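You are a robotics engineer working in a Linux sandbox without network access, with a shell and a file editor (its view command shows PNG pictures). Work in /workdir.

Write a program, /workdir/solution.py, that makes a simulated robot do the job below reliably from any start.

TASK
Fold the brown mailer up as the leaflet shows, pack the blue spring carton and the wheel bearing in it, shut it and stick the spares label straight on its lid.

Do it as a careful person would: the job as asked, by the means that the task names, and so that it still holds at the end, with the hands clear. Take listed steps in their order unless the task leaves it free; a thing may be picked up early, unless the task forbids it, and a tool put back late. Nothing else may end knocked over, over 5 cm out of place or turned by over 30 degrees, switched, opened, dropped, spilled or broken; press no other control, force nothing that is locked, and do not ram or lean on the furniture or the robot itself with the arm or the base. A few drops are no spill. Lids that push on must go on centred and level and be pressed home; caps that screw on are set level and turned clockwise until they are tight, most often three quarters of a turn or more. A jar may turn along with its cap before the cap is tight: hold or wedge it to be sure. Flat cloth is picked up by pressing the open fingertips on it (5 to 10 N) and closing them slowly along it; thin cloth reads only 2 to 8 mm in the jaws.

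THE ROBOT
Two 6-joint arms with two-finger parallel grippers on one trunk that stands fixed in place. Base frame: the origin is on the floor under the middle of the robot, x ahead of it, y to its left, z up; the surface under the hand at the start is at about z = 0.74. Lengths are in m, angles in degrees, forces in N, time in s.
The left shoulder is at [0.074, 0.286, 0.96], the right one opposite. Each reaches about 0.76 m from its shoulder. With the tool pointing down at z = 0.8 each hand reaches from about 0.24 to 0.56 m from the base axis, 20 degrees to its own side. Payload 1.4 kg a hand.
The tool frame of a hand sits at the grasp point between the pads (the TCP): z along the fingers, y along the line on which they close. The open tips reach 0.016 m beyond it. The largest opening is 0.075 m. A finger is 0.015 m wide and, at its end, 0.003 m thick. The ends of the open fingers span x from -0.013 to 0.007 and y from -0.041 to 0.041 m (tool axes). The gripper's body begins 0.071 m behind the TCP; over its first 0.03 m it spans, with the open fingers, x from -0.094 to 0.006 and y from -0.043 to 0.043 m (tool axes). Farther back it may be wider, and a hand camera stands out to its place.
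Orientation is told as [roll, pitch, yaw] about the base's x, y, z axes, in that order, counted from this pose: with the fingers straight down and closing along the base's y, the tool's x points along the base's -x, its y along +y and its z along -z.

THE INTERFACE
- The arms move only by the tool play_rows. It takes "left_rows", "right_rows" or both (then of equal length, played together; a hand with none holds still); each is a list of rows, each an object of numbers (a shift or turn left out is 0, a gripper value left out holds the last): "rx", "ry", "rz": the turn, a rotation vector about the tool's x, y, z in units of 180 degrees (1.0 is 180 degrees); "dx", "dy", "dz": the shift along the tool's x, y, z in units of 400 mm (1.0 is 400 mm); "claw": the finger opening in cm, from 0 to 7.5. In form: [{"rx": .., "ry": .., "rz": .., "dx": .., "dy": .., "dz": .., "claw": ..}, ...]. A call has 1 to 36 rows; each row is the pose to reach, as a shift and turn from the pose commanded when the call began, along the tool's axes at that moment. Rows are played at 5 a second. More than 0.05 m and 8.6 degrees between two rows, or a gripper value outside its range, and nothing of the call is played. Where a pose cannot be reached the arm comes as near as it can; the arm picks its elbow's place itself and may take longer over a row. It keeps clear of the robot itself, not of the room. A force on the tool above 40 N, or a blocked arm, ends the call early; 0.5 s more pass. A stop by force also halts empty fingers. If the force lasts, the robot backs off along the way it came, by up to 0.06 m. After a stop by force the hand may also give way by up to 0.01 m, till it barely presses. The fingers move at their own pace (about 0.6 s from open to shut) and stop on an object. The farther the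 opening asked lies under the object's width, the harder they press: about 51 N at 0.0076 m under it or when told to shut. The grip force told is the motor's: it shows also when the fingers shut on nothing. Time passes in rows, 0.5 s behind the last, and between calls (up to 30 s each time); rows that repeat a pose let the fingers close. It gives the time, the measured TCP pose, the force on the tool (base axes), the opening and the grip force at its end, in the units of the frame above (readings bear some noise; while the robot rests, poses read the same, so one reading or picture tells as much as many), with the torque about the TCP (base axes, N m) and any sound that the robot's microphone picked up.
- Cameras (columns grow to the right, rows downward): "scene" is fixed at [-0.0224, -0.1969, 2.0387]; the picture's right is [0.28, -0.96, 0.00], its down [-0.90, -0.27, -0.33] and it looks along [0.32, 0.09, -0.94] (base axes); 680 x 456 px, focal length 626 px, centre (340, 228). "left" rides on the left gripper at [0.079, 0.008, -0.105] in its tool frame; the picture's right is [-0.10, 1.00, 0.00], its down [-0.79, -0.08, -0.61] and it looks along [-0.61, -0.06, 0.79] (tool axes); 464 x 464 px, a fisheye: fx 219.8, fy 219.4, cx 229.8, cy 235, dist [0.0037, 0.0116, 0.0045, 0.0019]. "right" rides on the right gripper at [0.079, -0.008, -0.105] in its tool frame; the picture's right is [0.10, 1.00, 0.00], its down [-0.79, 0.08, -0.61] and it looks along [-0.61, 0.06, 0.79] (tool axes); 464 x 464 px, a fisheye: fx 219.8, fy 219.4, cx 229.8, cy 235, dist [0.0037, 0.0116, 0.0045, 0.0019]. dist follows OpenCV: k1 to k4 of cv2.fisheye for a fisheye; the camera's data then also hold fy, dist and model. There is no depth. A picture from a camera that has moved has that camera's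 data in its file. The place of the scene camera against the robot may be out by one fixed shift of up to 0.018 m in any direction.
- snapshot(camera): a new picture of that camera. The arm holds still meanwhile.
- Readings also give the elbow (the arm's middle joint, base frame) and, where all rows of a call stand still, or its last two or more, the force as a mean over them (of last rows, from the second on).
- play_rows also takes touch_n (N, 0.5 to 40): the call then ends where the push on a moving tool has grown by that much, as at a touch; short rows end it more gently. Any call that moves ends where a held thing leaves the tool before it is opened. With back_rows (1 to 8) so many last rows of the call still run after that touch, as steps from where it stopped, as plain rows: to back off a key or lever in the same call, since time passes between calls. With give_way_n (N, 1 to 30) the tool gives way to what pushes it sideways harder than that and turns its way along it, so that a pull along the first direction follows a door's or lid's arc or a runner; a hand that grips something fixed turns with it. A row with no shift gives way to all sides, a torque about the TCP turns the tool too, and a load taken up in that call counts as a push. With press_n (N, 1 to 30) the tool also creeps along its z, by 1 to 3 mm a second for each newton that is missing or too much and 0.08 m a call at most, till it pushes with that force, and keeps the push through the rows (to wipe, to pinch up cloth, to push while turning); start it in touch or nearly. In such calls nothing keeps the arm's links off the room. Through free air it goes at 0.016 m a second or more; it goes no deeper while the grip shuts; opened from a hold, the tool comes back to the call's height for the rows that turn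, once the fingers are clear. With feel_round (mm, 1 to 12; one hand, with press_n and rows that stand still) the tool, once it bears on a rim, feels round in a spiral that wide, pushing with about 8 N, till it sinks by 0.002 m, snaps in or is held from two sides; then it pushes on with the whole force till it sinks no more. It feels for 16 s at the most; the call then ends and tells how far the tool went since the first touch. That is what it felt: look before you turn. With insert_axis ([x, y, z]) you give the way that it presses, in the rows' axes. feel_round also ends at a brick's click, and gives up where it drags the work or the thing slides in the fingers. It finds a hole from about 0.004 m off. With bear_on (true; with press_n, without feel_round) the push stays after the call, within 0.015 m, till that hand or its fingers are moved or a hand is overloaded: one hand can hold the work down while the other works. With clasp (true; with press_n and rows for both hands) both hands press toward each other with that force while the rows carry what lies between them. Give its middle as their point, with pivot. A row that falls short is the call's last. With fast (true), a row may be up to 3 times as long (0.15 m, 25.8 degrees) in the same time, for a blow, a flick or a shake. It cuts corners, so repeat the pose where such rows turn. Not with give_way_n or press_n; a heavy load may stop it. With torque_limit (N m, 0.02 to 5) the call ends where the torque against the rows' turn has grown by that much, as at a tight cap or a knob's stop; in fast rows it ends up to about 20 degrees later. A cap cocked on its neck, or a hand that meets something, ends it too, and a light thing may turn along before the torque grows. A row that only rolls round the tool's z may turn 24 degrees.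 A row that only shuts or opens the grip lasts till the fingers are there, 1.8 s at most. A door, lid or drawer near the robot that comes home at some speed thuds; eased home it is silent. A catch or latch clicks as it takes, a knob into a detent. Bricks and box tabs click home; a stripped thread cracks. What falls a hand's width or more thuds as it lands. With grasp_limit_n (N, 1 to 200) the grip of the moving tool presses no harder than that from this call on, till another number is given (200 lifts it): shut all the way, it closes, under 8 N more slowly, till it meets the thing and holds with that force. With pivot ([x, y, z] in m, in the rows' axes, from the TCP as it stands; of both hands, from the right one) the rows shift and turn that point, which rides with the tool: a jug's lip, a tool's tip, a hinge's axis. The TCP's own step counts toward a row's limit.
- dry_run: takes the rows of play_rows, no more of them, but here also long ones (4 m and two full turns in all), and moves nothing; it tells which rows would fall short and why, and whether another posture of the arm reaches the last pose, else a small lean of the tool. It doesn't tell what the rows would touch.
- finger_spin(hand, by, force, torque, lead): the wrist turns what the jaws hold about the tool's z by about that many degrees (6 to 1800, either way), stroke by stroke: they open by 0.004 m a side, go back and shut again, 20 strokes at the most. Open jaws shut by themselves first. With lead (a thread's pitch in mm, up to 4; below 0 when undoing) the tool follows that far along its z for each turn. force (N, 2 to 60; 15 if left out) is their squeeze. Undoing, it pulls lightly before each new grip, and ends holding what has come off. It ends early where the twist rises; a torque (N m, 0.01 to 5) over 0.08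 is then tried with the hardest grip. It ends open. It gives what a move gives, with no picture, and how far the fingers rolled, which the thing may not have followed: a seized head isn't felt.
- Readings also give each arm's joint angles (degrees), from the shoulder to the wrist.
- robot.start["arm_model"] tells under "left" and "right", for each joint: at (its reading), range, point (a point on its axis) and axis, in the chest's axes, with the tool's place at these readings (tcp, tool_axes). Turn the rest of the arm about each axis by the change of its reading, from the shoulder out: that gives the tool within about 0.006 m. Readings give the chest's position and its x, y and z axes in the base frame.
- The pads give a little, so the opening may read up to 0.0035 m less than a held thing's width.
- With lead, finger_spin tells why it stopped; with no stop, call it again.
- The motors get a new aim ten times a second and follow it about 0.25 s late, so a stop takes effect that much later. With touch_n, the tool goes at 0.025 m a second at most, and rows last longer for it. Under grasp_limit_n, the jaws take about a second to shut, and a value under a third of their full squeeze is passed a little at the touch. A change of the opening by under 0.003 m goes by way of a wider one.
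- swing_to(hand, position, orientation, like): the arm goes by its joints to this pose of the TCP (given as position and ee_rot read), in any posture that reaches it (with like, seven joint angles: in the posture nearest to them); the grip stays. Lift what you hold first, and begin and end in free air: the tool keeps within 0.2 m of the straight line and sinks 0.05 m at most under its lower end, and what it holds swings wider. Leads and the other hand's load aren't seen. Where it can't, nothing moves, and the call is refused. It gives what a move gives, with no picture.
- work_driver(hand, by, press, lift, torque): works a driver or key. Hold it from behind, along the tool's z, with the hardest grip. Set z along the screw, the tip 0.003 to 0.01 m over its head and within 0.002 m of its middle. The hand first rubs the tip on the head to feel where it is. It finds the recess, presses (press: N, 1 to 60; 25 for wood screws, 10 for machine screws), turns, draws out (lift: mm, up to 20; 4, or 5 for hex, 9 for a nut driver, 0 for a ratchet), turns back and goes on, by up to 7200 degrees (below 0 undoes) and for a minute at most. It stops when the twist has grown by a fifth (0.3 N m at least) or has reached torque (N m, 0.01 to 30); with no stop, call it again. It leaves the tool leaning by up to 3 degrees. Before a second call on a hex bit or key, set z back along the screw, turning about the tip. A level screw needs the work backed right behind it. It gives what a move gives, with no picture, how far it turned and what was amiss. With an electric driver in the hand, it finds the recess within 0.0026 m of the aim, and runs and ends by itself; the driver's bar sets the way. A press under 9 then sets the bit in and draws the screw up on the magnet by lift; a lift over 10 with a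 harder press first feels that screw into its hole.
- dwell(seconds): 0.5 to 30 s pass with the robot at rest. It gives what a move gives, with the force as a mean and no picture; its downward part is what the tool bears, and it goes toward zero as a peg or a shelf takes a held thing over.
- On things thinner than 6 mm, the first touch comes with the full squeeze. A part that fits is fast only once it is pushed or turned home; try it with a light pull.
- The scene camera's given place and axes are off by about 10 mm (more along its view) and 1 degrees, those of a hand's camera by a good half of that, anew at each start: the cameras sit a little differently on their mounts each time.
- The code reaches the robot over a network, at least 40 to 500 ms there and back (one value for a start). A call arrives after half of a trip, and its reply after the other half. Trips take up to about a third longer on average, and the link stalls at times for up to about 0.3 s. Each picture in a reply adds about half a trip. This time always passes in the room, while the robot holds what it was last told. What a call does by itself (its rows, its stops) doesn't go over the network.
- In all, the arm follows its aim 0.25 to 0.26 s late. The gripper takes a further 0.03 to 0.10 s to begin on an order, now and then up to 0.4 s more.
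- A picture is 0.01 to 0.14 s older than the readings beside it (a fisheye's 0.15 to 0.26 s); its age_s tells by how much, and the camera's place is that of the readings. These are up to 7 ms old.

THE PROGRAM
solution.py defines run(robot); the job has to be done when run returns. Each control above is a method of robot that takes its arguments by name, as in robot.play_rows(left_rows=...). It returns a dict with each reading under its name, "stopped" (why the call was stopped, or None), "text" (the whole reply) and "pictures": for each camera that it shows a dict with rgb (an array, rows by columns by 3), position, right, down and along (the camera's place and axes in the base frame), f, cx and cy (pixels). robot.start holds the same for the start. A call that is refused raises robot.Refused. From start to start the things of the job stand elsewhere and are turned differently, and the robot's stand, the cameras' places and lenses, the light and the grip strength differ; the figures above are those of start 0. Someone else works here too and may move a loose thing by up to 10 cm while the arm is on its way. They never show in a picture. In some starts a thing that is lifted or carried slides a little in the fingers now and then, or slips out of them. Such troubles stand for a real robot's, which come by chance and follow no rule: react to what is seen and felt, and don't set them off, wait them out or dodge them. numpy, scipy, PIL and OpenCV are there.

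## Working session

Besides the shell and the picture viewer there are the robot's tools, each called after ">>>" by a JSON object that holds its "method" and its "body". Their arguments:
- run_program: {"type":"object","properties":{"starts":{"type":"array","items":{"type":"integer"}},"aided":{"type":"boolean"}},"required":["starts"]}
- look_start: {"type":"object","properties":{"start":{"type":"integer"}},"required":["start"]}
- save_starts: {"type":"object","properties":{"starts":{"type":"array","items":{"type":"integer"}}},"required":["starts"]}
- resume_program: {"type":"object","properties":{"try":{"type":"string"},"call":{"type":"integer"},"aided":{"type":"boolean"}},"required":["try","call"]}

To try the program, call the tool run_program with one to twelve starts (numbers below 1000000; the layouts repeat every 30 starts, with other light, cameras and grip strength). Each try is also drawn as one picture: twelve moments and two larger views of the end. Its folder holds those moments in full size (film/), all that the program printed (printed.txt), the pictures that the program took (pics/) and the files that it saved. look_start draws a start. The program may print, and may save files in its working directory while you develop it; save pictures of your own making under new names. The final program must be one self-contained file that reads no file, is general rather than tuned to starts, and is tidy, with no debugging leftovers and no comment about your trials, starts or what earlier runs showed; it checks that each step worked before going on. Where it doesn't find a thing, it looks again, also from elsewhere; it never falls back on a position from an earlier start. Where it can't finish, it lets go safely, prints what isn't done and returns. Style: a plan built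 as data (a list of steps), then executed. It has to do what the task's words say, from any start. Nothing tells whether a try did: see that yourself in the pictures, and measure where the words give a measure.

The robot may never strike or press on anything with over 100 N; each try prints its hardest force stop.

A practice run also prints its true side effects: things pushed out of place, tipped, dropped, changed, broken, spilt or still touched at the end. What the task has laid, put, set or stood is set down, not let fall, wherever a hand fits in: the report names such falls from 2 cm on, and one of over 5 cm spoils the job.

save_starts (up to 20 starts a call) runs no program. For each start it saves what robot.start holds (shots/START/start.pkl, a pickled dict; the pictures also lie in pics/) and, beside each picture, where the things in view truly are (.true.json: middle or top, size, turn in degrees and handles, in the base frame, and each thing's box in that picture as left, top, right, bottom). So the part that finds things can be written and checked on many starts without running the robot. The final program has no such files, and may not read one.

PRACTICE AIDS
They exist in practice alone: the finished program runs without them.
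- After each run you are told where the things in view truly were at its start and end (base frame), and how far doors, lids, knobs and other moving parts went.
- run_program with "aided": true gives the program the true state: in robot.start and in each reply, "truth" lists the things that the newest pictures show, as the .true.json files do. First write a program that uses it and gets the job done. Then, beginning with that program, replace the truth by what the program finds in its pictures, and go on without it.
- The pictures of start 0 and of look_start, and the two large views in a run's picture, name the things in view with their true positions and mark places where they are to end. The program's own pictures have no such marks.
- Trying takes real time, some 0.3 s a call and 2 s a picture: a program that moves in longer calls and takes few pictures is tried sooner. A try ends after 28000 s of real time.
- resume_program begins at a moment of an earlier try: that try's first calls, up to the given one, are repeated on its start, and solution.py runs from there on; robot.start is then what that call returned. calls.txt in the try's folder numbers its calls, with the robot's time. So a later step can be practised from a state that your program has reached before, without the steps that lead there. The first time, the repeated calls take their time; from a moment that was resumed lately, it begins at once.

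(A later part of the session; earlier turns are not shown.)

```bash
cd /workdir && cat src/job.py
```

```text
# ------------------------------------------------------------------- the steps

SIDE_PLACES = {"right": [(x, y, yaw) for y in (0.16, 0.18, 0.13, 0.2) for x in (0.42, 0.4, 0.44) for yaw in (-90, -84, -97)],
               "left": [(x, y, yaw) for y in (0.04, 0.07, 0.01, 0.1) for x in (0.42, 0.44, 0.4) for yaw in (-88, -82, -95)]}
HOLDS = {"right": Stance("left", "tuck flap", -1, 30, 35, 45), "left": Stance("right", "right outer wall", -1, -38, -20)}
TILT_SPINS = (0, 14, 26)
BACK_WAYS = [(Stance("left", "tuck flap", 1, pitch, along), slant) for along in (-30, -15, 0) for pitch in (-38, -33)
             for slant in ((0, -32, 40), (10, -36, 40))]
TILT, HAND_OVER, EAR_BEND, WING_BEND = 48.0, 95.0, 167.0, 165.0


def arc_lag(wall):
    return float(np.interp(wall, (0, 40, 95, 148), (LOWEST, 20, 4, 0)))


class Job(Opening):
    def pick_up(self, name, sides=SIDES):
        stance = self.pick_up_way(self.world.box(), name, sides)
        if stance is None:
            raise Fail(f"no hand can get at the {name}")
        self.park(other(stance.side))
        for attempt in range(6):
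            if self.world.fold(name) > RAISED:
                return stance
            if self.world.fold(name) < 7.5:
                self.prise(stance, 17 + 2 * attempt)
            else:
                self.scoop(stance)
            self.look(stance.side)
        raise Fail(f"the {name} stays flat")

    def drag(self):
        """Draw the blank to its station by the tuck flap."""
        way = self.drag_way(self.world.box(), self.station)
        if way is None:
            raise Fail("the tuck flap is out of reach")
        stance, path = way
        self.park("right")
        site, _ = self.grasp(stance)
        there = Site(self.station, stance)
        self.move("left", [Site(raised(p, 3), stance).on(50) for p in (site.box, *path)] + [there.on(80), there.on(45)], 0.015, 5)
        self.world.put_box(*self.station[:2, 3], heading(self.station), 0.008, 3)
        self.release(there, 45)
        self.expect({stance.name: 38}, 4)
        self.find_mailer("left")

    def front_way(self, box, least=0.002):
        return self.choose(self.stances("front wall", (-25, -15, -32), (0, 30, -30)),
                           lambda s, least: self.margin(s.side, Site(box, s).bend_path(LOWEST, 148), None, least), 0.018, least)

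    def front_margin(self, box, least):
        self.front_way(box, least)
        room = self.chosen
        self.pick_up_way(box, "front wall", SIDES, 0.015, least)
        return min(room, self.chosen)

    def back_way(self, box, least=0.002):
        return self.choose(BACK_WAYS, lambda o, least: self.back_margin(box, *o, least), 0.015, least), self.chosen

    def raise_front(self):
        name = "front wall"
        stance = self.front_way(self.world.box())
        self.park(other(stance.side))
        site, angle = self.grasp(stance)
        self.bend(site, angle, 148)
        self.dwell(30)
        self.bend(site, 148, UPRIGHT, 1)
        self.release(site, UPRIGHT)
        self.expect({name: UPRIGHT, "left front ear": -8, "right front ear": -8}, 4)
        self.world.loosen_box(0.004, 1.5)

    def back_margin(self, box, stance, slant, least):
        """The room for swinging the back wall up, with the mailer at this place."""
        state = {"front wall": UPRIGHT}
        swing = [Site(box, stance).on(LOWEST, 74)] + [handle(box, stance, a, lag=arc_lag(a)) for a in steps(0, 148, 37)]
        finger = assuming([floor_finger(box, *slant, 3, 9), floor_finger(box, *slant, 75)],
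                          {**state, "back wall": HAND_OVER - 5, "lid": 7, "tuck flap": 5})
        return self.worst(least, lambda: self.margin("left", assuming(swing, state), None, least), lambda: self.margin(
            "right", finger, self.balls_at("left", handle(box, stance, HAND_OVER, lag=arc_lag(HAND_OVER))), least))

    def raise_back(self):
        """Swing the lid over by its tuck flap, while the other hand keeps the floor down at first."""
        def arc(wall, along=0.0, across=0.0):
            cos, sin = cos_sin(wall)
            return handle(box, stance, wall, (along * cos - across * sin, along * sin + across * cos), arc_lag(wall))

        def finger(height, press=0.0):
            return floor_finger(self.world.box(), *slant, height, press)

        stance, slant = self.back_way(self.world.box())[0]
        site, angle = self.grasp(stance)
        box = site.box
        self.bend(site, angle, LOWEST, 1)
        self.go("right", finger(75))
        self.look("right")
        self.move("right", [finger(16)], 0.015)
        self.look("right")
        self.move("right", [finger(3), finger(3, 9)], 0.005, 2.5)
        self.move("left", [arc(a, 1.5, 1.5) for a in steps(0, HAND_OVER - 8, 6)] + [arc(HAND_OVER, -7, 1.8)], 0.015, rest=2)
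        self.expect({"back wall": HAND_OVER - 5, "lid": 7, "tuck flap": 5}, 4)
        self.move("right", [finger(3), finger(16), finger(75)], 0.02, rest=0)
        self.park("right")
        self.move("left", [arc(a, np.interp(a, (100, 148), (-6, -1.5)), 1.4) for a in steps(HAND_OVER + 4, 148, 6)], 0.015)
        self.dwell(30)
        self.finish_back()

    def finish_back(self):
        box, stance = self.held_box, self.holder
        self.move("left", [handle(box, stance, a, (0, -1.5), np.interp(a, (86, 148), (20, 0))) for a in steps(148, 86, 6)], 0.02)
        self.move("left", [handle(box, stance, 86, (0, -7), lag) for lag in (20, 35, 50, 68)], 0.012, rest=4)
        self.move("left", [handle(box, stance, 85, (0, -7), 42), handle(box, stance, 85, lag=42)], 0.015)
        self.move("left", [self.shifted("left", 0, 0, 36), self.shifted("left", 0, 45)], 0.012)
        self.holder = None
        self.expect({"back wall": 81, "lid": 2, "tuck flap": 41, "left back ear": -1, "right back ear": -1}, 4)
        self.world.loosen_box(0.005, 2)

    def side_margin(self, side, box, stance, least):
        """The room for the work on one side, with the mailer at this place and held in this way."""
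        ears = {f"{side} front ear": 88, f"{side} back ear": 88}
        state = {"back wall": UPRIGHT, "lid": 0, "tuck flap": 45}
        mate = self.balls_at(stance.side, holding(box, stance))
        return self.worst(
            least, lambda: self.fits([box]), lambda: self.margin(stance.side, [holding(box, stance, 6)], None, least),
            lambda: max(self.tilt_margin(side, box, stance, spin, least) for spin in TILT_SPINS),
            lambda: self.margin(side, self.sweep_path(box, f"{side} back ear", STICKS["back ear"][0], EAR_BEND, state), mate, least),
            lambda: self.margin(side, self.sweep_path(box, f"{side} front ear", STICKS["front ear"][0], EAR_BEND, state), None, least),
            lambda: self.margin(side, assuming(Roll(box, side).outline(), {**state, **ears}), mate, least))

    def tilt_margin(self, side, box, stance, spin, least):
        box = box @ frame(turn(UP, -SIGN[side] * spin))
        spots = assuming([holding(tipped(box, side, TILT), stance)], {f"{side} outer wall": TILT})
        return min(self.fits([box]), self.margin(stance.side, spots, None, least))

    def place_for(self, side):
        box = self.choose([placed(*p) for p in SIDE_PLACES[side]],
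                          lambda b, least: self.side_margin(side, b, HOLDS[side], least), 0.0105)
        if box is None:
            raise Fail(f"there is no room to fold the {side} side")
        return box

    def fold_ear(self, side, end):
        self.sweep(side, f"{side} {end} ear", STICKS[f"{end} ear"][0], EAR_BEND, 1.4)

    def first_ears(self):
        box = self.place_for("right")
        self.grasp(Stance("left", "front wall", -1, -35, -55))
        self.shift_box(box)
        self.hold_down(9)
        self.look("scene")
        self.fold_ear("right", "front")
        self.let_go()
        self.take_handle(HOLDS["right"])
        self.fold_ear("right", "back")

    def second_ears(self):
        box = self.place_for("left")
        self.let_go()
        self.park("left")
        self.take_wall(HOLDS["left"])
        self.shift_box(box)
        self.steady()
        self.fold_ear("left", "front")
        self.fold_ear("left", "back")

    def crease_side(self, side):
        """Tip the mailer over onto a side flap, which then stays raised enough for a finger."""
        self.park(side)
        stance, box = self.holder, self.held_box
        spin = self.choose(TILT_SPINS, lambda s, least: self.tilt_margin(side, box, stance, s, least), 0.012, -1)
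        turned = box @ frame(turn(UP, -SIGN[side] * spin))
        spots = [holding(box, stance), holding(turned, stance)] + [holding(tipped(turned, side, a), stance) for a in steps(0, TILT, 10)]
        for spot in spots[2:]:
            spot.force = -2.5 * UP
        self.move(stance.side, spots, 0.02, rest=6)
        self.move(stance.side, spots[::-1], 0.02, rest=0)
        self.expect({f"{side} outer wall": settled(TILT - 5)}, 6)
        self.world.loosen_box(0.005, 2)
        self.steady()

    def roll_side(self, side):
        self.hold_down(7, 86)
        flap = self.world.fold(f"{side} outer wall")
        low = max(flap - 9, 4)
        self.go(side, Roll(self.world.box(), side).under(flap, flap, 152, 0))
        self.look(side)
        roll = Roll(self.world.box(), side)
        self.move(side, [roll.under(low, flap, 142, 0), roll.under(low, flap, 118, 0), roll.under(flap + 10, flap)], 0.012)
        self.move(side, [roll.under(a, flap) for a in steps(flap + 10, 70, 12)], 0.012)
        self.move(side, roll.opening(), 0.012, rest=2)
        self.hold_down(7, 91)
        self.insist(side, roll.over(), 0.01, rest=1)
        self.insist(side, roll.down(), 0.01, 4, rest=1)
        clicks = self.clicks
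        for _ in range(3):
            self.insist(side, roll.shutting()[:-1], 0.01, grasp_limit_n=45)
            self.insist(side, roll.shutting()[-1:], 0.01, rest=9)
            self.insist(side, [roll.seating(0)], 0.003, rest=4, grasp_limit_n=6)
            if self.gap(side) < 0.0115:
                self.insist(side, [roll.seating(17)], 0.01, rest=4)
                if self.reply[side + "_gripper_force"] < 0.7:
                    break
        self.insist(side, roll.leaving(), 0.015, rest=0, grasp_limit_n=200)
        self.expect(dict(zip(roll.names, (90, 81, 98, 90, 90))), 2)
        self.click_home(side, roll, clicks)
        return self.clicks - clicks

    def click_home(self, side, roll, clicks):
        self.move(side, [roll.topping(20), roll.topping(12)], 0.02, rest=3)
        for press in (7, 12):
            self.move(side, [roll.topping(0), roll.topping(0, press)], 0.005, rest=3)
            if self.clicks >= clicks + 2:
                break
        self.move(side, [roll.topping(0), roll.topping(30)], 0.015)

    def pack(self, name):
        box, thing = self.world.box(), self.things[name]

        def goal(yaw):
            return box @ frame(turn(UP, 90 - yaw), (*PACKED[name], CARD + ITEMS[name][2] / 2))

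        def judge(option, least):
            grip = grip_on(name, *option)
            spots = [Spot(thing.pose @ grip, claw=0.074, touch=()), Spot(goal(option[0]) @ grip, claw=ITEMS[name][1], touch=()),
                     Spot(raised(goal(option[0]), 68) @ grip, touch=())]
            return self.margin("left", spots, None, least)

        del self.things[name]
        option = self.choose(product((0, 180) if name == "carton" else range(0, 360, 30), (-35,)), judge, 0.015)
        self.things[name] = thing
        grip, pose = grip_on(name, *option), goal(option[0])
        self.held.add(name)
        self.note(self.take(name, grip))
        ahead = frame(None, -0.04 * box[:3, 1])
        self.move("left", [self.shifted("left", 15), Spot(ahead @ raised(pose, 74) @ grip)], 0.03, rest=2)
        self.look("left")
        box = self.world.box()
        pose = goal(option[0])
        self.move("left", [Spot(raised(pose, 70) @ grip), Spot(raised(pose, 14) @ grip)], 0.015, rest=0)
        self.move("left", [Spot(pose @ grip, force=(0, 0, -2))], 0.005, rest=2)
        self.move("left", [Spot(pose @ grip, claw=ITEMS[name][1] + 0.009)], rest=3)
        self.move("left", [Spot(raised(pose, 25) @ grip), Spot(ahead @ raised(pose, 80) @ grip)], 0.015)

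    def fold_wing(self, side):
        name, mate = f"{side} lid wing", other(side)
        self.park(side)
        self.take_handle(Stance(mate, "tuck flap", SIGN[mate], 56, 52, self.world.fold("tuck flap")), 4)
        box, held = self.world.box(), self.balls(mate)
        stick = self.choose(STICKS["lid wing"], lambda s, least: self.margin(side, self.sweep_path(box, name, s, WING_BEND), held, least), 0.017)
        self.sweep(side, name, stick, WING_BEND, 2.4)
        self.park(side)

    def bend_flap(self):
        box, stance = self.held_box, self.holder
        way = [handle(box, stance, UPRIGHT, (0, -6), lag, np.interp(lag, (40, FLAP_BEND), (0, -14))) for lag in steps(stance.lag, FLAP_BEND, 8)]
        self.move(stance.side, way, 0.015, rest=4)
        self.holder = stance._replace(lag=settled(FLAP_BEND))
        self.move(stance.side, [handle(box, self.holder, UPRIGHT, (0, -6), lid=8)], 0.015)

    def shut(self):
        prop, hand = Stance("left", "back wall", -1, 39, -10), Stance("right", "back wall", -1, -38, 0)

        def follow(*states):
            for state in states:
                self.move("right", [straddling(box, hand, *state)], 0.006, 3, 2)

        self.park("left")
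        wall, lid, flap = map(self.world.fold, ("back wall", "lid", "tuck flap"))
        self.go("right", straddling(self.world.box(), hand, wall, lid, flap, 56, 100, 18))
        self.look("right")
        box = self.world.box()
        wall, lid, flap = map(self.world.fold, ("back wall", "lid", "tuck flap"))
        follow((wall, lid, flap, 56, 100, 3), (88, 8, flap + 12, 56, 100), (89, 16, flap + 18, 56, 100), (89, 30, flap + 22, 56, 100))
        self.look("right")
        self.go("left", backing(self.world.box(), prop, 22, 45))
        self.look("left")
        box = self.world.box()
        self.move("left", [backing(box, prop, 12, 12), backing(box, prop, 0, 8)], 0.012, rest=1)
        self.move("left", [backing(box, prop), backing(box, prop, 0, 0, 8)], 0.005, 2.5, 2)
        follow((90, 42, 76, 56, 100))
        self.look("right")
        box = self.world.box()
        follow((90, 50, 80), (90, 52, 94), (90, 54, 107))
        self.look("right")
        box = self.world.box()
        follow((90, 60, 107), (90, 66, 106), (90, 71, 104))
        self.look("right")
        self.move("right", [on_lid(box, hand, 72, 100, TUCK_GAP, 0, 2), on_lid(box, hand, 73, 90, 60, 0, 2)], 0.006, 3, 2)
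        self.move("right", [on_lid(box, hand, a, 90, 60, 0, 3) for a in (80, 86, 90)], 0.006, 3, 2)
        self.move("right", [on_lid(box, hand, 90, 90, 60, 0, 7)], 0.006, 3, 2)
        self.move("right", [on_lid(box, hand, 90, 90, 60), on_lid(box, hand, 90, 95, 60, 50)], 0.012, rest=2)
        self.move("left", [backing(box, prop), backing(box, prop, 12, 12), backing(box, prop, 22, 70)], 0.015)

    def label_way(self, box):
        """How the right hand can both take the label and lay it on the mailer, and how the left one dabs it."""
        goal, shut = box @ frame(None, LABEL_PLACE), {"back wall": 90, "lid": 90, "tuck flap": 88}

        def judge(way, least):
            stance, take, lay, yaw = way
            laying = assuming(Tab(goal, stance).laying(lay), shut)
            dabs = assuming([dabbing(goal, heading(box) + yaw, -8, 24, h, 5 * (h == 0)) for h in (0, 25)], shut)
            for spot in laying + dabs:
                spot.box = box
            return self.worst(least, lambda: self.margin("right", Tab(self.label, stance).taking(take), None, least),
                              lambda: self.margin("right", laying, None, least),
                              lambda: self.margin("left", dabs, self.balls_at("right", laying[2]), least))

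        stances = self.stances("label", (0, 15, -15, 30, -30, 45, -45, 60, -60), sides=("right",))
        return self.choose([(s, take, lay, yaw) for take, lay in ((54, 52), (46, 52), (46, 44), (36, 52), (36, 44), (36, 36))
                            for s in stances for yaw in (10, -20)], judge, 0.009)

    def stick_label(self):
        way = self.label_way(self.world.box())
        if way is None:
            raise Fail("no hand can carry the label to the lid")
        stance, take, lay, yaw = way

        def goal():
            return self.world.box() @ frame(None, LABEL_PLACE)

        def dab(x, y, height, press=0.0):
            return dabbing(goal(), heading(self.world.box()) + yaw, x, y, height, press)

        self.go("right", Tab(self.label, stance).taking(take)[0])
        self.look("right")
        spots = Tab(self.label, stance).taking(take)
        self.move("right", spots[:3], 0.006, rest=2)
        self.lt('in')
        self.move("right", spots[3:4], rest=5, grasp_limit_n=200)
        self.lt('shut')
        self.move("right", spots[4:], 0.008)
        self.lt('pull')
        self.go("right", Tab(goal(), stance).laying(lay)[0])
        self.look("right")
        spots = Tab(goal(), stance).laying(lay)
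        self.move("right", spots[:3], 0.008, rest=2)
        self.lt('laid')
        self.go("left", dab(-8, 24, 35))
        self.look("left")
        self.move("left", [dab(-8, 24, 10)], 0.012, rest=0)
        self.move("left", [dab(-8, 24, 0), dab(-8, 24, 0, 5)], 0.004, rest=3)
        self.insist("right", spots[3:4], rest=4)
        self.lt('open')
        self.insist("right", spots[4:], 0.006, rest=0)
        self.lt('away')
        self.park("right")
        last = (-8, 24)
        for x, y in ((0, 2), (0, -17), (0, -36), (-20, -36), (20, -36), (20, 36), (-20, 36)):
            self.move("left", [dab(*last, 0), dab(*last, 12), dab(x, y, 14)], 0.012, rest=0)
            self.move("left", [dab(x, y, 0), dab(x, y, 0, 5)], 0.005, rest=2)
            last = x, y
            self.lt('dab')
        self.move("left", [dab(*last, 0), dab(*last, 40)], 0.012)
        self.park("left")
```

```bash
cd /workdir && cat src/tips.py src/mailer.py src/world.py
```

```text
# Outlines of the two open fingertips in the left hand's picture, in pixels from each tip's end.
TIP_OUTLINES = ([(5.0, 30.0), (4.8, 14.0), (1.8, 0.6), (-1.8, 0.0), (-18.8, 28.0)],
                [(19.5, 27.5), (1.8, 0.0), (-1.9, 0.7), (-2.3, 16.0), (-0.8, 30.0)])
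TIP_CORNER = np.array([0.0059, 0.0392, 0.016])


def sample(image, pixels):
    return cv2.remap(image, pixels[..., 0].astype("f4"), pixels[..., 1].astype("f4"),
                     cv2.INTER_LINEAR, borderMode=cv2.BORDER_REPLICATE)


def find_tip(shade, outline, guess):
    """Pixel of a dark fingertip's end near the guess, and how well its outline stands out."""
    points, normals = [], []
    for a, b in zip(outline[:-1], outline[1:]):
        length = np.linalg.norm(b - a)
        count = int(length) if length > 5 else 14
        points += [a + (b - a) * (k + 0.5) / count for k in range(count)]
        normals += [np.array([a[1] - b[1], b[0] - a[0]]) / length] * count
    points, normals = np.array(points), np.array(normals)
    normals *= np.sign(((points - [0, 20]) * normals).sum(1).mean())
    best = np.asarray(guess, float)
    for reach, step in ((26, 1.0), (1.5, 0.15)):
        ticks = np.arange(-reach, reach + step / 2, step)
        shifts = best + np.stack(np.meshgrid(ticks, ticks), -1).reshape(-1, 2)
        at = shifts[:, None] + points
        inner, outer = sample(shade, at - 0.8 * normals), sample(shade, at + 0.8 * normals)
        score = (np.clip(outer - inner, -0.2, None) / (outer + inner + 10)).mean(1) if step == 1 else (outer - inner).mean(1)
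        if step == 1:
            quality = score.max()
        best = shifts[score.argmax()]
    return best, quality


def find_tips(view, mount, side):
    """Pixels of the two open fingertips; the first is the one on the tool's -y."""
    shade = cv2.GaussianBlur(view.rgb[..., :2].astype("f4").mean(-1), (0, 0), 0.6)
    outlines = [np.array(o) for o in TIP_OUTLINES]
    if side == "right":
        outlines = [o * [-1, 1] for o in outlines[::-1]]
    corners = np.array([TIP_CORNER * [1, -1, 1], TIP_CORNER])
    guesses = view.pixels(carry(inverse(mount), corners))
    found = [find_tip(shade, o, g) for o, g in zip(outlines, guesses)]
    return np.array([f[0] for f in found]), min(f[1] for f in found), corners


# -------------------------------------------------------------- the mailer

CARD = 0.003


def both_halves(half):
    return half + [(-x, y) for x, y in half[::-1]]


def die_line():
    """Each panel of the blank: parent, a point on its crease, the way it runs, outline (mm).

    The mailer's own frame: x to its right, y toward its lid, z up from under its floor.
    """
    panels = {
        "floor": (None, (0, 0), (0, 1), both_halves([(93.3, -56.5), (93.3, 56.5)])),
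        "front wall": ("floor", (0, -56.5), (0, -1), both_halves(
            [(3, -106.5), (8, -110.5), (10, -115.5), (90, -115.5), (90, -56.5)])),
        "back wall": ("floor", (0, 56.5), (0, 1), both_halves([(90, 56.5), (90, 115.7)])),
        "lid": ("back wall", (0, 115.7), (0, 1), both_halves([(82, 115.7), (82, 225)])),
        "tuck flap": ("lid", (0, 225), (0, 1), both_halves([(77, 225), (77, 260), (72, 273), (60, 279)])),
    }
    ear = [(90, 60), (139, 61), (142, 64), (142, 99), (118, 111.5), (90, 113)]
    inner = [(159.2, 53.4), (217, 52), (217, 41), (221.5, 40), (221.5, 20), (217, 19)]
    sides = {
        "front ear": ("front wall", (90, -85), [(x, -y) for x, y in ear]),
        "back ear": ("back wall", (90, 85), ear),
        "outer wall": ("floor", (93.3, 0), [(93.3, -58), (152.4, -58), (152.4, 58), (93.3, 58)]),
        "wall top": ("outer wall", (152.4, 0), [(152.4, -53.5), (159.2, -53.4), (159.2, 53.4), (152.4, 53.5)]),
        "inner wall": ("wall top", (159.2, 0), inner + [(x, -y) for x, y in inner[::-1]]),
        "lid wing": ("lid", (82, 170), [(82, 118), (100, 126), (118, 143), (132, 168), (132, 203), (82, 219)]),
    }
    for side, sign in (("left", -1), ("right", 1)):
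        for name, (parent, (x, y), outline) in sides.items():
            parent = f"{side} {parent}" if parent in sides else parent
            panels[f"{side} {name}"] = (parent, (sign * x, y), (sign, 0), [(sign * a, b) for a, b in outline])
    return panels


class Blank:
    """The mailer as panels on creases, with points along the panels' edges."""

    def __init__(self):
        panels = die_line()
        self.names = list(panels)
        self.index = {name: k for k, name in enumerate(self.names)}
        self.parents = [self.index.get(p[0]) for p in panels.values()]
        self.pivots = np.array([(*p[1], 1.5) for p in panels.values()]) / 1000
        self.runs = np.array([(*p[2], 0.0) for p in panels.values()])
        self.axes = np.cross(self.runs, UP)
        self.outlines = [np.array(p[3], float) / 1000 for p in panels.values()]
        self.moved_by = np.eye(len(panels), dtype=bool)
        for k, parent in enumerate(self.parents):
            if parent is not None:
                self.moved_by[k] |= self.moved_by[parent]
        self.chart = np.full((1201, 1201), -1, np.int32)
        for k, outline in enumerate(self.outlines):
            cv2.fillPoly(self.chart, [np.round(outline * 2000 + 600).astype(np.int32)], k)
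        hulls = [ConvexHull(outline).equations for outline in self.outlines]
        self.hulls = np.array([np.resize(hull, (max(map(len, hulls)), 3)) for hull in hulls])
        edges = [(k, *e) for k, outline in enumerate(self.outlines) for e in self.along(outline)]
        self.owner = np.array([e[0] for e in edges])
        self.points = np.array([e[1] for e in edges])
        self.normals = np.array([e[2] for e in edges])
        self.neighbour = self.panel_at(self.points + 0.0008 * self.normals)

    @staticmethod
    def along(outline, step=0.005):
        after = np.roll(outline, -1, 0)
        sense = np.sign((outline[:, 0] * after[:, 1] - outline[:, 1] * after[:, 0]).sum())
        for a, b in zip(outline, after):
            count = int(np.linalg.norm(b - a) / step)
            way = unit(b - a)
            for k in range(count if count > 1 else 0):
                yield (*(a + (b - a) * (k + 0.5) / count), 0.0), (sense * way[1], -sense * way[0], 0.0)

    def panel_at(self, flat):
        cell = np.clip(np.round(flat[..., :2] * 2000 + 600), 0, 1200).astype(int)
        return self.chart[cell[..., 1], cell[..., 0]]

    def frames(self, pose, folds):
        """For each panel, the frame that takes its place in the flat blank to where it is."""
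        out = [pose]
        for k in range(1, len(self.names)):
            out.append(out[self.parents[k]] @ about(self.axes[k], self.pivots[k], folds[k]))
        return np.array(out)

    def rim(self, frames):
        owners = frames[self.owner]
        return np.einsum("nij,nj->ni", owners[:, :3, :3], self.points) + owners[:, :3, 3]

    def distances(self, frames, points):
        """For each panel, how far the points are from it."""
        local = (points - frames[:, None, :3, 3]) @ frames[:, :3, :3]
        beside = (local[..., :2] @ self.hulls[..., :2].transpose(0, 2, 1) + self.hulls[:, None, :, 2]).max(-1)
        return np.hypot(np.maximum(beside, 0), np.maximum(np.abs(local[..., 2] - CARD / 2) - CARD / 2, 0))

    def hits(self, frames, eye, rays):
        """The first panel that each ray meets (-1 for none), and how far off."""
        first, depth = np.full(len(rays), -1), np.full(len(rays), np.inf)
        for k, panel in enumerate(frames):
            origin, ways = carry(inverse(panel), eye), rays @ panel[:3, :3]
            for level in (0.0, CARD / 2, CARD):
                t = (level - origin[2]) / (ways[:, 2] + 1e-12)
                met = (t > 0) & (t < depth) & (self.panel_at(origin + ways * t[:, None]) == k)
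                first[met], depth[met] = k, t[met]
        return first, depth


BLANK = Blank()


# --------------------------------------------------- what is known, and how well

STIFFNESS = np.array([80.0, 80.0, 80.0, 10.0, 10.0, 10.0])
OFFSET, SAG, BASE, MOUNT, DRIFT = slice(0, 6), slice(6, 12), slice(12, 18), slice(18, 24), slice(24, 30)
ARM_SPREAD = np.r_[[2.0] * 6, 0.01, 0.05, 0.1, 0.3, 0.4, 0.01, [0.002] * 3, [0.004] * 3,
                   [0.004] * 3, [0.008] * 3, [0.0008] * 3, [0.004] * 3]
ARM_SAG = np.array([0.0, 0.0, 0.0, 0.4, 0.0, 0.0])
PART = {"left": np.arange(0, 30), "right": np.arange(30, 60), "scene": np.arange(60, 66),
        "box": np.arange(66, 72), "folds": np.arange(72, 72 + len(BLANK.names))}


def twist(before, after):
    """The small motion from one frame to another, as shift and turn about the origin."""
    spin = after[:3, :3] @ before[:3, :3].T - np.eye(3)
    w = np.array([spin[2, 1] - spin[1, 2], spin[0, 2] - spin[2, 0], spin[1, 0] - spin[0, 1]]) / 2
    return np.r_[after[:3, 3] - before[:3, 3] - np.cross(w, before[:3, 3]), w]


class World:
    """One Kalman filter over the arms' errors, the cameras' places and the mailer's shape."""

    def __init__(self, start):
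        self.chains = {s: Chain(start, s) for s in SIDES}
        self.mounts = {s: inverse(tool_reading(start, s)) @ View(start["pictures"][s]).pose for s in SIDES}
        self.last_seen = {s: self.chains[s].at.copy() for s in SIDES}
        spread = np.r_[ARM_SPREAD, ARM_SPREAD, [0.012] * 3, [0.02] * 3, [1e-4] * 6, [0.1] * len(BLANK.names)]
        self.x = np.zeros(len(spread))
        self.cov = np.diag(spread ** 2)
        for side in SIDES:
            self.x[PART[side][SAG]] = ARM_SAG

    def box(self, x=None):
        v = (self.x if x is None else x)[PART["box"]]
        return frame(turn(UP, v[5]) @ turn((0, 1, 0), v[4]) @ turn((1, 0, 0), v[3]), v[:3] + TABLE * UP)

    def panels(self, x=None):
        return BLANK.frames(self.box(x), (self.x if x is None else x)[PART["folds"]])

    def supposing(self, box, folds):
        angles = [folds.get(name, angle) for name, angle in zip(BLANK.names, self.x[PART["folds"]])]
        return BLANK.frames(self.box() if box is None else box, angles)

    def fold(self, name):
        return self.x[PART["folds"][BLANK.index[name]]]

    def forget(self, entries, values, spreads):
        self.x[entries] = values
        self.cov[entries, :] = self.cov[:, entries] = 0.0
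        self.cov[entries, entries] = np.square(spreads)

    def put_box(self, x, y, yaw, shift=0.005, spin=2.0):
        self.forget(PART["box"], (x, y, 0, 0, 0, yaw), (shift, shift, 0.0007, 0.3, 0.3, spin))

    def loosen_box(self, shift, spin):
        """Allow for the mailer having slid by about so much."""
        entries = PART["box"][[0, 1, 5]]
        self.cov[entries, entries] += np.square((shift, shift, spin))

    def loosened(self, shift, spin):
        twin = copy(self)
        twin.cov = self.cov.copy()
        twin.loosen_box(shift, spin)
        return twin

    def moved(self, box):
        """The state with the mailer at another place."""
        x = self.x.copy()
        x[PART["box"][[0, 1, 5]]] += (*(box - self.box())[:2, 3], wrap(heading(box) - heading(self.box())))
        return x

    def put_fold(self, name, angle, spread):
        self.forget(PART["folds"][[BLANK.index[name]]], angle, spread)

    def joint_error(self, side, q, v):
        return v[OFFSET] + v[SAG] * self.chains[side].weight_torque(q)

    def nearness(self, side, q):
        return 0.9 * np.exp(-np.square(q - self.last_seen[side]).sum() / (2 * 25.0 ** 2))

    def true_tool(self, side, q, x=None, fresh=False):
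        """Where the tool truly is at these joint readings."""
        v = (self.x if x is None else x)[PART[side]]
        drift = v[DRIFT] * (1.0 if fresh else self.nearness(side, q))
        return nudge(v[BASE]) @ self.chains[side].forward(q + self.joint_error(side, q, v)) @ nudge(drift)

    def readings_for(self, side, goal):
        """Joint readings at which the tool truly is at the goal."""
        chain, v = self.chains[side], self.x[PART[side]]
        goal = inverse(nudge(v[BASE])) @ goal
        q = chain.solve(goal) - v[OFFSET]
        exact = chain.solve(goal @ inverse(nudge(v[DRIFT] * self.nearness(side, q))))
        return exact - self.joint_error(side, exact - self.joint_error(side, q, v), v)

    def mount(self, side, x):
        v = x[PART[side]][MOUNT]
        return frame(None, v[:3]) @ self.mounts[side] @ nudge(np.r_[0, 0, 0, v[3:]])

    def camera(self, shot, x=None):
        x = self.x if x is None else x
        if shot.camera == "scene":
            return shot.given @ nudge(x[PART["scene"]])
        return self.true_tool(shot.camera, shot.joints, x, True) @ self.mount(shot.camera, x)

    def arrive(self, shot):
        """Let the part of an arm's error that belongs to one posture fade with the way since."""
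        if shot.camera in SIDES:
            keep, entries = self.nearness(shot.camera, shot.joints), PART[shot.camera][DRIFT]
            self.x[entries] *= keep
            self.cov[entries, :] *= keep
            self.cov[:, entries] *= keep
            self.cov[entries, entries] += (1 - keep ** 2) * ARM_SPREAD[DRIFT] ** 2
            self.last_seen[shot.camera] = shot.joints

    def twists(self, shot, x):
        """For each panel, how it moves against the camera with each entry of the state."""
        out = np.zeros((len(BLANK.names), 6, len(x)))
        camera, box, panels = self.camera(shot, x), self.box(x), self.panels(x)
        for k in np.r_[PART[shot.camera], PART["box"]]:
            y = x.copy()
            y[k] += 1e-5
            moved = twist(box, self.box(y)) if k in PART["box"] else -twist(camera, self.camera(shot, y))
            out[:, :, k] = moved / 1e-5
        for k in range(1, len(panels)):
            axis = panels[k][:3, :3] @ BLANK.axes[k] * np.radians(1)
            out[BLANK.moved_by[:, k], :, PART["folds"][k]] = np.r_[
                np.cross(carry(panels[k], BLANK.pivots[k]), axis), axis]
        return out

    def posterior(self, jac, weights):
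        return np.linalg.solve(np.eye(len(self.x)) + self.cov @ (jac.T * weights) @ jac, self.cov)

    def absorb(self, x, cov):
        self.x, self.cov = x, (cov + cov.T) / 2

    def see_fingertips(self, shot):
        """Fix a hand camera's place on its mount from the open fingertips in its picture."""
        side = shot.camera
        found, quality, corners = find_tips(shot, self.mount(side, self.x), side)
        if quality < 0.1:
            return False

        def expected(x):
            return shot.pixels(carry(inverse(self.mount(side, x)), corners)).ravel()

        x = self.x.copy()
        for _ in range(3):
            jac = np.zeros((4, len(x)))
            for k in PART[side][MOUNT]:
                jac[:, k] = (expected(x + 1e-5 * np.eye(len(x))[k]) - expected(x)) / 1e-5
            weights = np.full(4, 0.3 ** -2)
            cov = self.posterior(jac, weights)
            x = self.x + cov @ (jac.T * weights) @ (found.ravel() - expected(x) + jac @ (x - self.x))
        self.absorb(x, cov)
        return True
```

```bash
cd /workdir && cat src/sight.py src/find.py src/clear.py
```

```text
# ------------------------------------------------- following the mailer's edges

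class Shot(View):
    """A picture, with what the edge search needs of it."""

    def __init__(self, data, camera, world):
        super().__init__(data)
        self.camera, self.given = camera, self.pose
        if camera in SIDES:
            self.joints = world.chains[camera].solve(self.given @ inverse(world.mounts[camera]))
        smooth = cv2.GaussianBlur(self.rgb.astype("f4"), (0, 0), 0.7)
        self.light, self.blue = smooth.mean(-1), smooth[..., 2].copy()
        self.warmth = np.log((smooth[..., 0] + 6) / (smooth[..., 2] + 6))
        self.smooth, self.white = smooth, None
        self.hidden = np.zeros(self.light.shape, "f4")

    def table_colour(self):
        """The colour of the bare table, if the picture shows much of it."""
        x, y = np.meshgrid(np.arange(0.34, 0.62, 0.01), np.arange(-0.5, 0.5, 0.01))
        pixels = self.project(np.stack([x, y, 0 * x + TABLE], -1))
        colours = sample(self.smooth, pixels)[self.inside(pixels) & (sample(self.hidden, pixels) == 0)]
        if len(colours) > 500:
            low, high = np.percentile(colours[:, 2], (72, 92))
            return np.median(colours[(colours[:, 2] >= low) & (colours[:, 2] <= high)], 0)
        return np.full(3, 255.0)

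    def rise(self, points, step):
        """How much paler the picture is a step beyond these points than a step before them; NaN where it can't tell."""
        pixels = [self.project(points + way) for way in (-step, step)]
        before, beyond = (np.where(self.inside(p) & (sample(self.hidden, p) == 0), sample(self.blue, p) + 5, np.nan) for p in pixels)
        return np.log(beyond / before)

    def hide(self, centres, radii):
        """Rule out what these balls cover."""
        local = carry(inverse(self.pose), centres)
        room = np.square(local).sum(1) - np.square(radii)
        ahead = room > np.square(radii)
        height, width = self.light.shape
        rays = self.rays(np.stack(np.meshgrid(np.arange(0.5, width, 2), np.arange(0.5, height, 2)), -1))
        covered = (rays @ local[ahead].T > np.sqrt(room[ahead])).any(-1)
        self.hidden = np.maximum(self.hidden, cv2.resize(covered.astype("f4"), (width, height)))

    def evidence(self, colour):
        """For each pixel, whether it has this colour (1) or not (-1); 0 where it can't tell."""
        red, green, blue = np.moveaxis(np.log((self.smooth + 4) / (self.white + 4)), -1, 0)
        light = self.light / self.white.mean()
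        lit = np.clip((light - 0.15) / 0.1, 0, 1)
        redness, warmth = red - green, red - blue
        if colour == "card":
            value = np.minimum.reduce([(redness - 0.09) / 0.03, (0.4 - redness) / 0.05, (0.62 - green + blue) / 0.1])
        elif colour == "pale":
            value = (0.07 - redness) / 0.04
        elif colour == "dark":
            value, lit = (0.48 - light) / 0.14, 1
        else:
            value = grey_closing((-warmth - 0.3) / 0.15, 9) if colour == "blue" else (redness - 0.33) / 0.1
            lit = np.clip((light - 0.08) / 0.08, 0, 1)
        return (np.clip(value, -1, 1) * lit * (1 - self.hidden)).astype("f4")

    def inside(self, pixels, margin=6):
        height, width = self.light.shape
        ok = (pixels > margin).all(-1) & (pixels < np.array([width, height]) - margin).all(-1)
        return ok & (np.linalg.norm(pixels - self.centre, axis=-1) < 228 if self.dist is not None else True)


class Edges:
    """The edges of the mailer that a picture should show, for one guess of the state."""

    def __init__(self, world, shot, x):
        panels, camera = world.panels(x), world.camera(shot, x)
        eye, owners = camera[:3, 3], panels[BLANK.owner]
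        axes = owners[:, :3, :3]
        local_eye = np.einsum("nji,nj->ni", axes, eye - owners[:, :3, 3])
        cut_seen = ((local_eye - BLANK.points) * BLANK.normals).sum(1) > 0
        level = np.where((local_eye[:, 2] > CARD / 2) != cut_seen, CARD, 0.0)
        points = np.einsum("nij,nj->ni", axes, BLANK.points + level[:, None] * UP) + owners[:, :3, 3]
        ways = np.einsum("nij,nj->ni", axes, np.cross(UP, BLANK.normals))
        into = np.einsum("nij,nj->ni", axes, -0.002 * BLANK.normals + (CARD / 2 - level[:, None]) * UP)
        to_camera = inverse(camera)
        pixels = shot.pixels(carry(to_camera, points))
        slopes = np.stack([(shot.pixels(carry(to_camera, points + 1e-5 * e)) - pixels) / 1e-5 for e in np.eye(3)], -1)
        along = np.einsum("nij,nj->ni", slopes, ways)
        across = np.c_[along[:, 1], -along[:, 0]] / (np.linalg.norm(along, axis=1, keepdims=True) + 1e-9)
        across *= -np.sign((across * np.einsum("nij,nj->ni", slopes, into)).sum(1))[:, None]

        def behind(offset):
            return BLANK.hits(panels, eye, shot.rays(pixels + offset * across) @ camera[:3, :3].T)[0]

        own, near, far = behind(-1.2), behind(1.5), behind(5.0)
        keep = shot.inside(pixels) & (carry(to_camera, points)[:, 2] > 0) & (np.linalg.norm(along, axis=1) > 120)
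        keep &= (own == BLANK.owner) & (near < 0) & (far < 0) & (sample(shot.hidden, pixels[None])[0] == 0)
        self.owner, self.pixels, self.across = BLANK.owner[keep], pixels[keep], across[keep]
        pull = np.einsum("ni,nij->nj", across, slopes)[keep]
        self.wrench = np.c_[pull, np.cross(points[keep], pull)]

    def jacobian(self, twists):
        return np.einsum("ni,nij->nj", self.wrench, twists[self.owner])

    def search(self, shot, reach):
        """How far across each edge the picture has it (pixels), and whether it was found."""
        ticks = np.arange(-np.ceil(reach.max()) - 3, np.ceil(reach.max()) + 3.01, 0.5)
        at = self.pixels[:, None] + self.across[:, None] * ticks[:, None]
        blue, warmth, light = sample(shot.blue, at), sample(shot.warmth, at), sample(shot.light, at)
        step = blue[:, 8:-4] - blue[:, 4:-8]
        ticks = ticks[6:-6]
        score = step * (warmth[:, :-12] - warmth[:, 12:] > 0.15) * (light[:, 12:] > light[:, :-12])
        score *= (light[:, :-12] > 0.2 * light[:, 12:]) * (np.abs(ticks) <= reach[:, None])
        best = np.clip((score * np.exp(-0.5 * (ticks / reach[:, None]) ** 2)).argmax(1), 1, len(ticks) - 2)
        rows = np.arange(len(best))
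        before, peak, after = (step[rows, best + k] for k in (-1, 0, 1))
        found = (score[rows, best] > 10) & (peak >= np.maximum(before, after) - 1)
        return ticks[best] + 0.5 * np.clip(0.5 * (before - after) / (before - 2 * peak + after - 1e-6), -1, 1), found


def silhouette(shot, panels):
    """The pixels that the mailer covers."""
    local = carry(inverse(shot.pose), BLANK.rim(panels))
    pixels = np.round(np.clip(shot.pixels(local), -500, 1200) * 4).astype(np.int32)
    outline = np.zeros(shot.light.shape, "f4")
    for k in range(len(BLANK.names)):
        rim = pixels[(BLANK.owner == k) & (local[:, 2] > 0)]
        if len(rim) > 2:
            cv2.fillPoly(outline, [rim], 1, shift=2)
    return outline


Fit = namedtuple("Fit", "x cov count share surprise")


def follow_edges(world, shot, x=None, limit=30.0):
    """Fit the state to a picture, beginning at x and searching so many pixels at the most.

    The fit tells how many edge points agree, their share of those that agree or disagree, and how unlikely the change is.
    """
    x = world.x.copy() if x is None else x.copy()
    twists = world.twists(shot, x)
    for _ in range(7):
        edges = Edges(world, shot, x)
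        if len(edges.owner) < 8:
            return Fit(world.x, world.cov, 0, 0.0, 0.0)
        jac = edges.jacobian(twists)
        doubt = np.sqrt(np.maximum(np.einsum("ni,ni->n", jac @ world.cov, jac), 0))
        reach = np.clip(2.5 * doubt + 2, 2.5, limit)
        offsets, found = edges.search(shot, reach)
        target, change = offsets + jac @ (x - world.x), x - world.x
        for scale in (1.0, 0.5, 0.25, 0.15, 0.15):
            weights = found / (1 + ((target - jac @ change) / np.maximum(0.7, scale * reach)) ** 2) / 1.5 ** 2
            cov = world.posterior(jac, weights)
            change = cov @ (jac.T * weights) @ target
        x, limit = world.x + change, max(3.0, min(limit, reach.max()) * 0.6)
    agree = found & (np.abs(target - jac @ change) < 1.2)
    inner, outer = sample(shot.evidence("card"), edges.pixels + edges.across * [[[-2.0]], [[4.0]]])
    disagree = ~agree & ((inner < -0.5) | (outer > 0.5))
    share = agree.sum() / (agree.sum() + disagree.sum() + 1)
    return Fit(x, cov, agree.sum(), share, change @ np.linalg.solve(world.cov, change))


# ------------------------------------------------------- finding things in a picture

ITEMS = {"carton": (0.085, 0.045, 0.019), "bearing": (0.047, 0.047, 0.017)}
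LABEL = (0.06, 0.09, 0.0)
FEEDER, FEEDER_MIDDLE = (0.12, 0.118, 0.075), (0.0, 0.038, -0.0375)
LEAFLET_LEAN = 36.0

Looks = namedtuple("Looks", "colour parts height swing cell")
Match = namedtuple("Match", "pose score agreement")


def corners(size, middle=(0, 0, 0)):
    return np.array(list(product((-0.5, 0.5), repeat=3))) * size + middle


def disc(radius, height):
    return np.array([(*np.multiply(radius, cos_sin(a)), height) for a in range(0, 360, 15)])


def printed(*points):
    """Points on the leaflet, given in mm to the left and up the sheet from the middle of its foot."""
    cos, sin = cos_sin(LEAFLET_LEAN)
    return np.array([(up * sin, left, up * cos) for left, up in points]) / 1000


# Each part is a convex patch with the colour (1), without it (-1) or unknown (0); around them the colour is absent.
LOOKS = {
    "carton": Looks("blue", [(corners(ITEMS["carton"]), 1)], 0.0095, 90, 0.0045),
    "bearing": Looks("red", [(disc(0.019, 0.0085), 1), (disc(0.012, 0.0085), -1)], 0.0085, 0, 0.002),
    "feeder": Looks("dark", [(corners((0.12, 0.11, 0.075), FEEDER_MIDDLE), 1), (corners(LABEL), -1)], 0.075, 180, 0.005),
    "label": Looks("pale", [(corners(LABEL), 1)], 0.0622, 30, 0.002),
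    "label's far half": Looks("pale", [(corners(LABEL), 0), (corners((0.06, 0.045, 0), (0, 0.0225, 0)), 1)], 0.0622, 25, 0.002),
    "leaflet": Looks("card", [(printed((157, 40), (157, 55), (125, 78), (49, 52), (49, 37), (82, 7)), 1),
                              (printed((-44, 7), (-44, 74), (-158, 74), (-158, 7)), 1),
                              (printed((-95, 16), (-95, 66), (-130, 66), (-130, 16)), -1)], 0.0, 15, 0.005),
}


def mailer_looks(world):
    panels = inverse(world.box()) @ world.panels()
    return Looks("card", [(carry(p, np.c_[o, 0 * o[:, 0]]), 1) for p, o in zip(panels, BLANK.outlines)], 0.0, 180, 0.009)


def match(shot, looks, pose, reach, spins, cell):
    """The best place of a thing within reach (m) of a pose, among these turns, in a picture laid flat at its height."""
    eye, middle = shot.pose[:3, 3], pose[:3, 3]

    def flattened(points):
        return (eye - middle + (points - eye) * (middle[2] - eye[2]) / np.minimum(points[:, 2:] - eye[2], -0.04))[:, :2] / cell

    poses = [pose @ frame(turn(UP, spin)) for spin in spins]
    patches = [[flattened(carry(p, points)) for points, _ in looks.parts] for p in poses]
    border = int(np.ceil(2 * looks.cell / cell))
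    half = min(int(max(np.abs(patch).max() for group in patches for patch in group)) + border + 1, 220)
    far = np.ceil(np.broadcast_to(reach, 2) / cell).astype(int)
    x, y = np.meshgrid(*(np.arange(-half - n, half + n + 1) * cell for n in far))
    local = carry(inverse(shot.pose), middle + np.stack([x, y, 0 * x], -1))
    pixels = shot.pixels(local)
    seen = sample(shot.evidence(looks.colour), pixels) * (shot.inside(pixels, 1) & (local[..., 2] > 0))
    best = Match(pose, -1.0, 0.0)
    for turned, group in zip(poses, patches):
        kernel, covered = np.zeros((2, 2 * half + 1, 2 * half + 1), "f4")
        for patch, (_, weight) in zip(group, looks.parts):
            hull = cv2.convexHull(np.round((patch + half) * 16).astype(np.int32))
            cv2.fillConvexPoly(kernel, hull, weight, shift=4)
            cv2.fillConvexPoly(covered, hull, 1, shift=4)
        kernel -= cv2.dilate(covered, cv2.getStructuringElement(cv2.MORPH_ELLIPSE, (2 * border + 1,) * 2)) - covered
        sides = [np.maximum(sign * kernel, 0) for sign in (1, -1)]
        kernel = (sides[0] / (sides[0].sum() + 1) - sides[1] / (sides[1].sum() + 1)) / 2
        scores = cv2.matchTemplate(seen, kernel, cv2.TM_CCORR)
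        if scores.max() > best.score:
            rows, columns = np.nonzero(scores > scores.max() - 0.001)
            row, column = np.unravel_index(scores.argmax(), scores.shape)
            near = np.hypot(rows - row, columns - column) < 4
            shift = (np.array([columns[near].mean(), rows[near].mean()]) - far) * cell
            known = np.abs(seen[row:row + len(kernel), column:column + len(kernel)] * kernel).sum()
            best = Match(frame(None, (*shift, 0)) @ turned, scores.max(), scores.max() / (known + 1e-6))
    return best


def locate(shot, looks, pose, reach, swing=None, rounds=3):
    """Search for a thing, from coarse to fine."""
    size = max(np.linalg.norm(points[:, :2], axis=1).max() for points, _ in looks.parts)
    swing, cell = looks.swing if swing is None else min(swing, looks.swing), looks.cell
    for _ in range(rounds):
        step = np.degrees(1.5 * cell / size)
        found = match(shot, looks, pose, reach, steps(-swing, swing, step), cell)
        pose, reach, swing, cell = found.pose, 3 * cell, min(swing, 1.2 * step), cell / 2.5
    return found


# ------------------------------------------------------------ room for the arms

def hand_balls():
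    """Balls that fill a shut hand (x, y, z, radius), and the finger that each rides on (or 0)."""
    balls = []
    for finger in (-1, 1):
        for z in (14, 6, -4, -16, -30, -44, -57):
            radius = 1.5 + 0.125 * (16 - z)
            for x in np.linspace(6 - radius, radius - 2 - 0.77 * (16 - z), 2 if z > -10 else 3):
                balls.append((x, finger * radius, z, radius, finger))
        balls.append((-84, finger * 10, -64, 10, finger))
    balls += [(x, y, -80, 12, 0) for x in (-82, -56, -31, -6) for y in (-45, -15, 15, 45)]
    balls += [(-44, 0, -115, 31, 0), (-44, 0, -142, 31, 0), (-44, 0, -168, 38, 0)]
    balls += [(15, 0, -130, 8, 0), (40, 0, -123, 8, 0), (62, 0, -117, 8, 0), (86, 0, -112, 22, 0)]
    balls = np.array(balls, float)
    return balls[:, :3] / 1000, balls[:, 3] / 1000, balls[:, 4]


HAND_CENTRES, HAND_RADII, HAND_FINGER = hand_balls()
ARM_RADII = np.array([0.036, 0.036, 0.042, 0.036, 0.036, 0.042, 0.048, 0.055])
RADII = np.r_[HAND_RADII, ARM_RADII]
WIDE_RADII = np.r_[HAND_RADII + 0.011, ARM_RADII + (0.011, 0.011, 0.014, 0.018, 0.02, 0.02, 0.016, 0.011)]
IS_FINGER = np.r_[HAND_FINGER != 0, np.zeros(len(ARM_RADII), bool)]


def arm_balls(chain, q, tool, gap):
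    """Centres of the balls that fill a hand and its forearm."""
    links = chain.links(q)
    elbow, knuckle = carry(links[2], chain.points[2]), carry(links[3], chain.points[3])
    wrist = carry(tool, chain.wrist)
    outward = np.cross(links[3][:3, :3] @ chain.axes[3] * chain.senses[3], wrist - knuckle) / chain.lengths[2]
    arm = [wrist - 0.05 * outward, (wrist + knuckle) / 2 - 0.04 * outward, *np.linspace(knuckle, elbow, 6)]
    hand = carry(tool, HAND_CENTRES + np.outer(HAND_FINGER, (0, gap / 2, 0)))
    return np.vstack([hand, arm])


SHAPES = {**{name: (size, frame()) for name, size in ITEMS.items()},
          "feeder": (FEEDER, frame(None, FEEDER_MIDDLE)),
          "leaflet": ((0.02, 0.44, 0.3), frame(turn((0, 1, 0), LEAFLET_LEAN)) @ frame(None, (0, 0, 0.15))),
          "wall": ((3.0, 0.4, 3.0), frame(None, (0, 0.245, 0))),
          "beam": ((0.316, 1.6, 0.085), frame())}


class Block:
    """A box-shaped thing in the room."""

    def __init__(self, name, pose):
        size, offset = SHAPES[name]
        self.name, self.pose, self.body, self.size = name, pose, pose @ offset, np.array(size)

    def distance(self, points):
        out = np.abs((points - self.body[:3, 3]) @ self.body[:3, :3]) - self.size / 2
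        return np.linalg.norm(np.maximum(out, 0), axis=-1) + np.minimum(out.max(-1), 0)


BEAM = Block("beam", frame(None, (0.0, 0.0, 0.8225)))


def trunk_distance(points):
    return np.minimum(BEAM.distance(points), points[:, 0] - 0.09)
```

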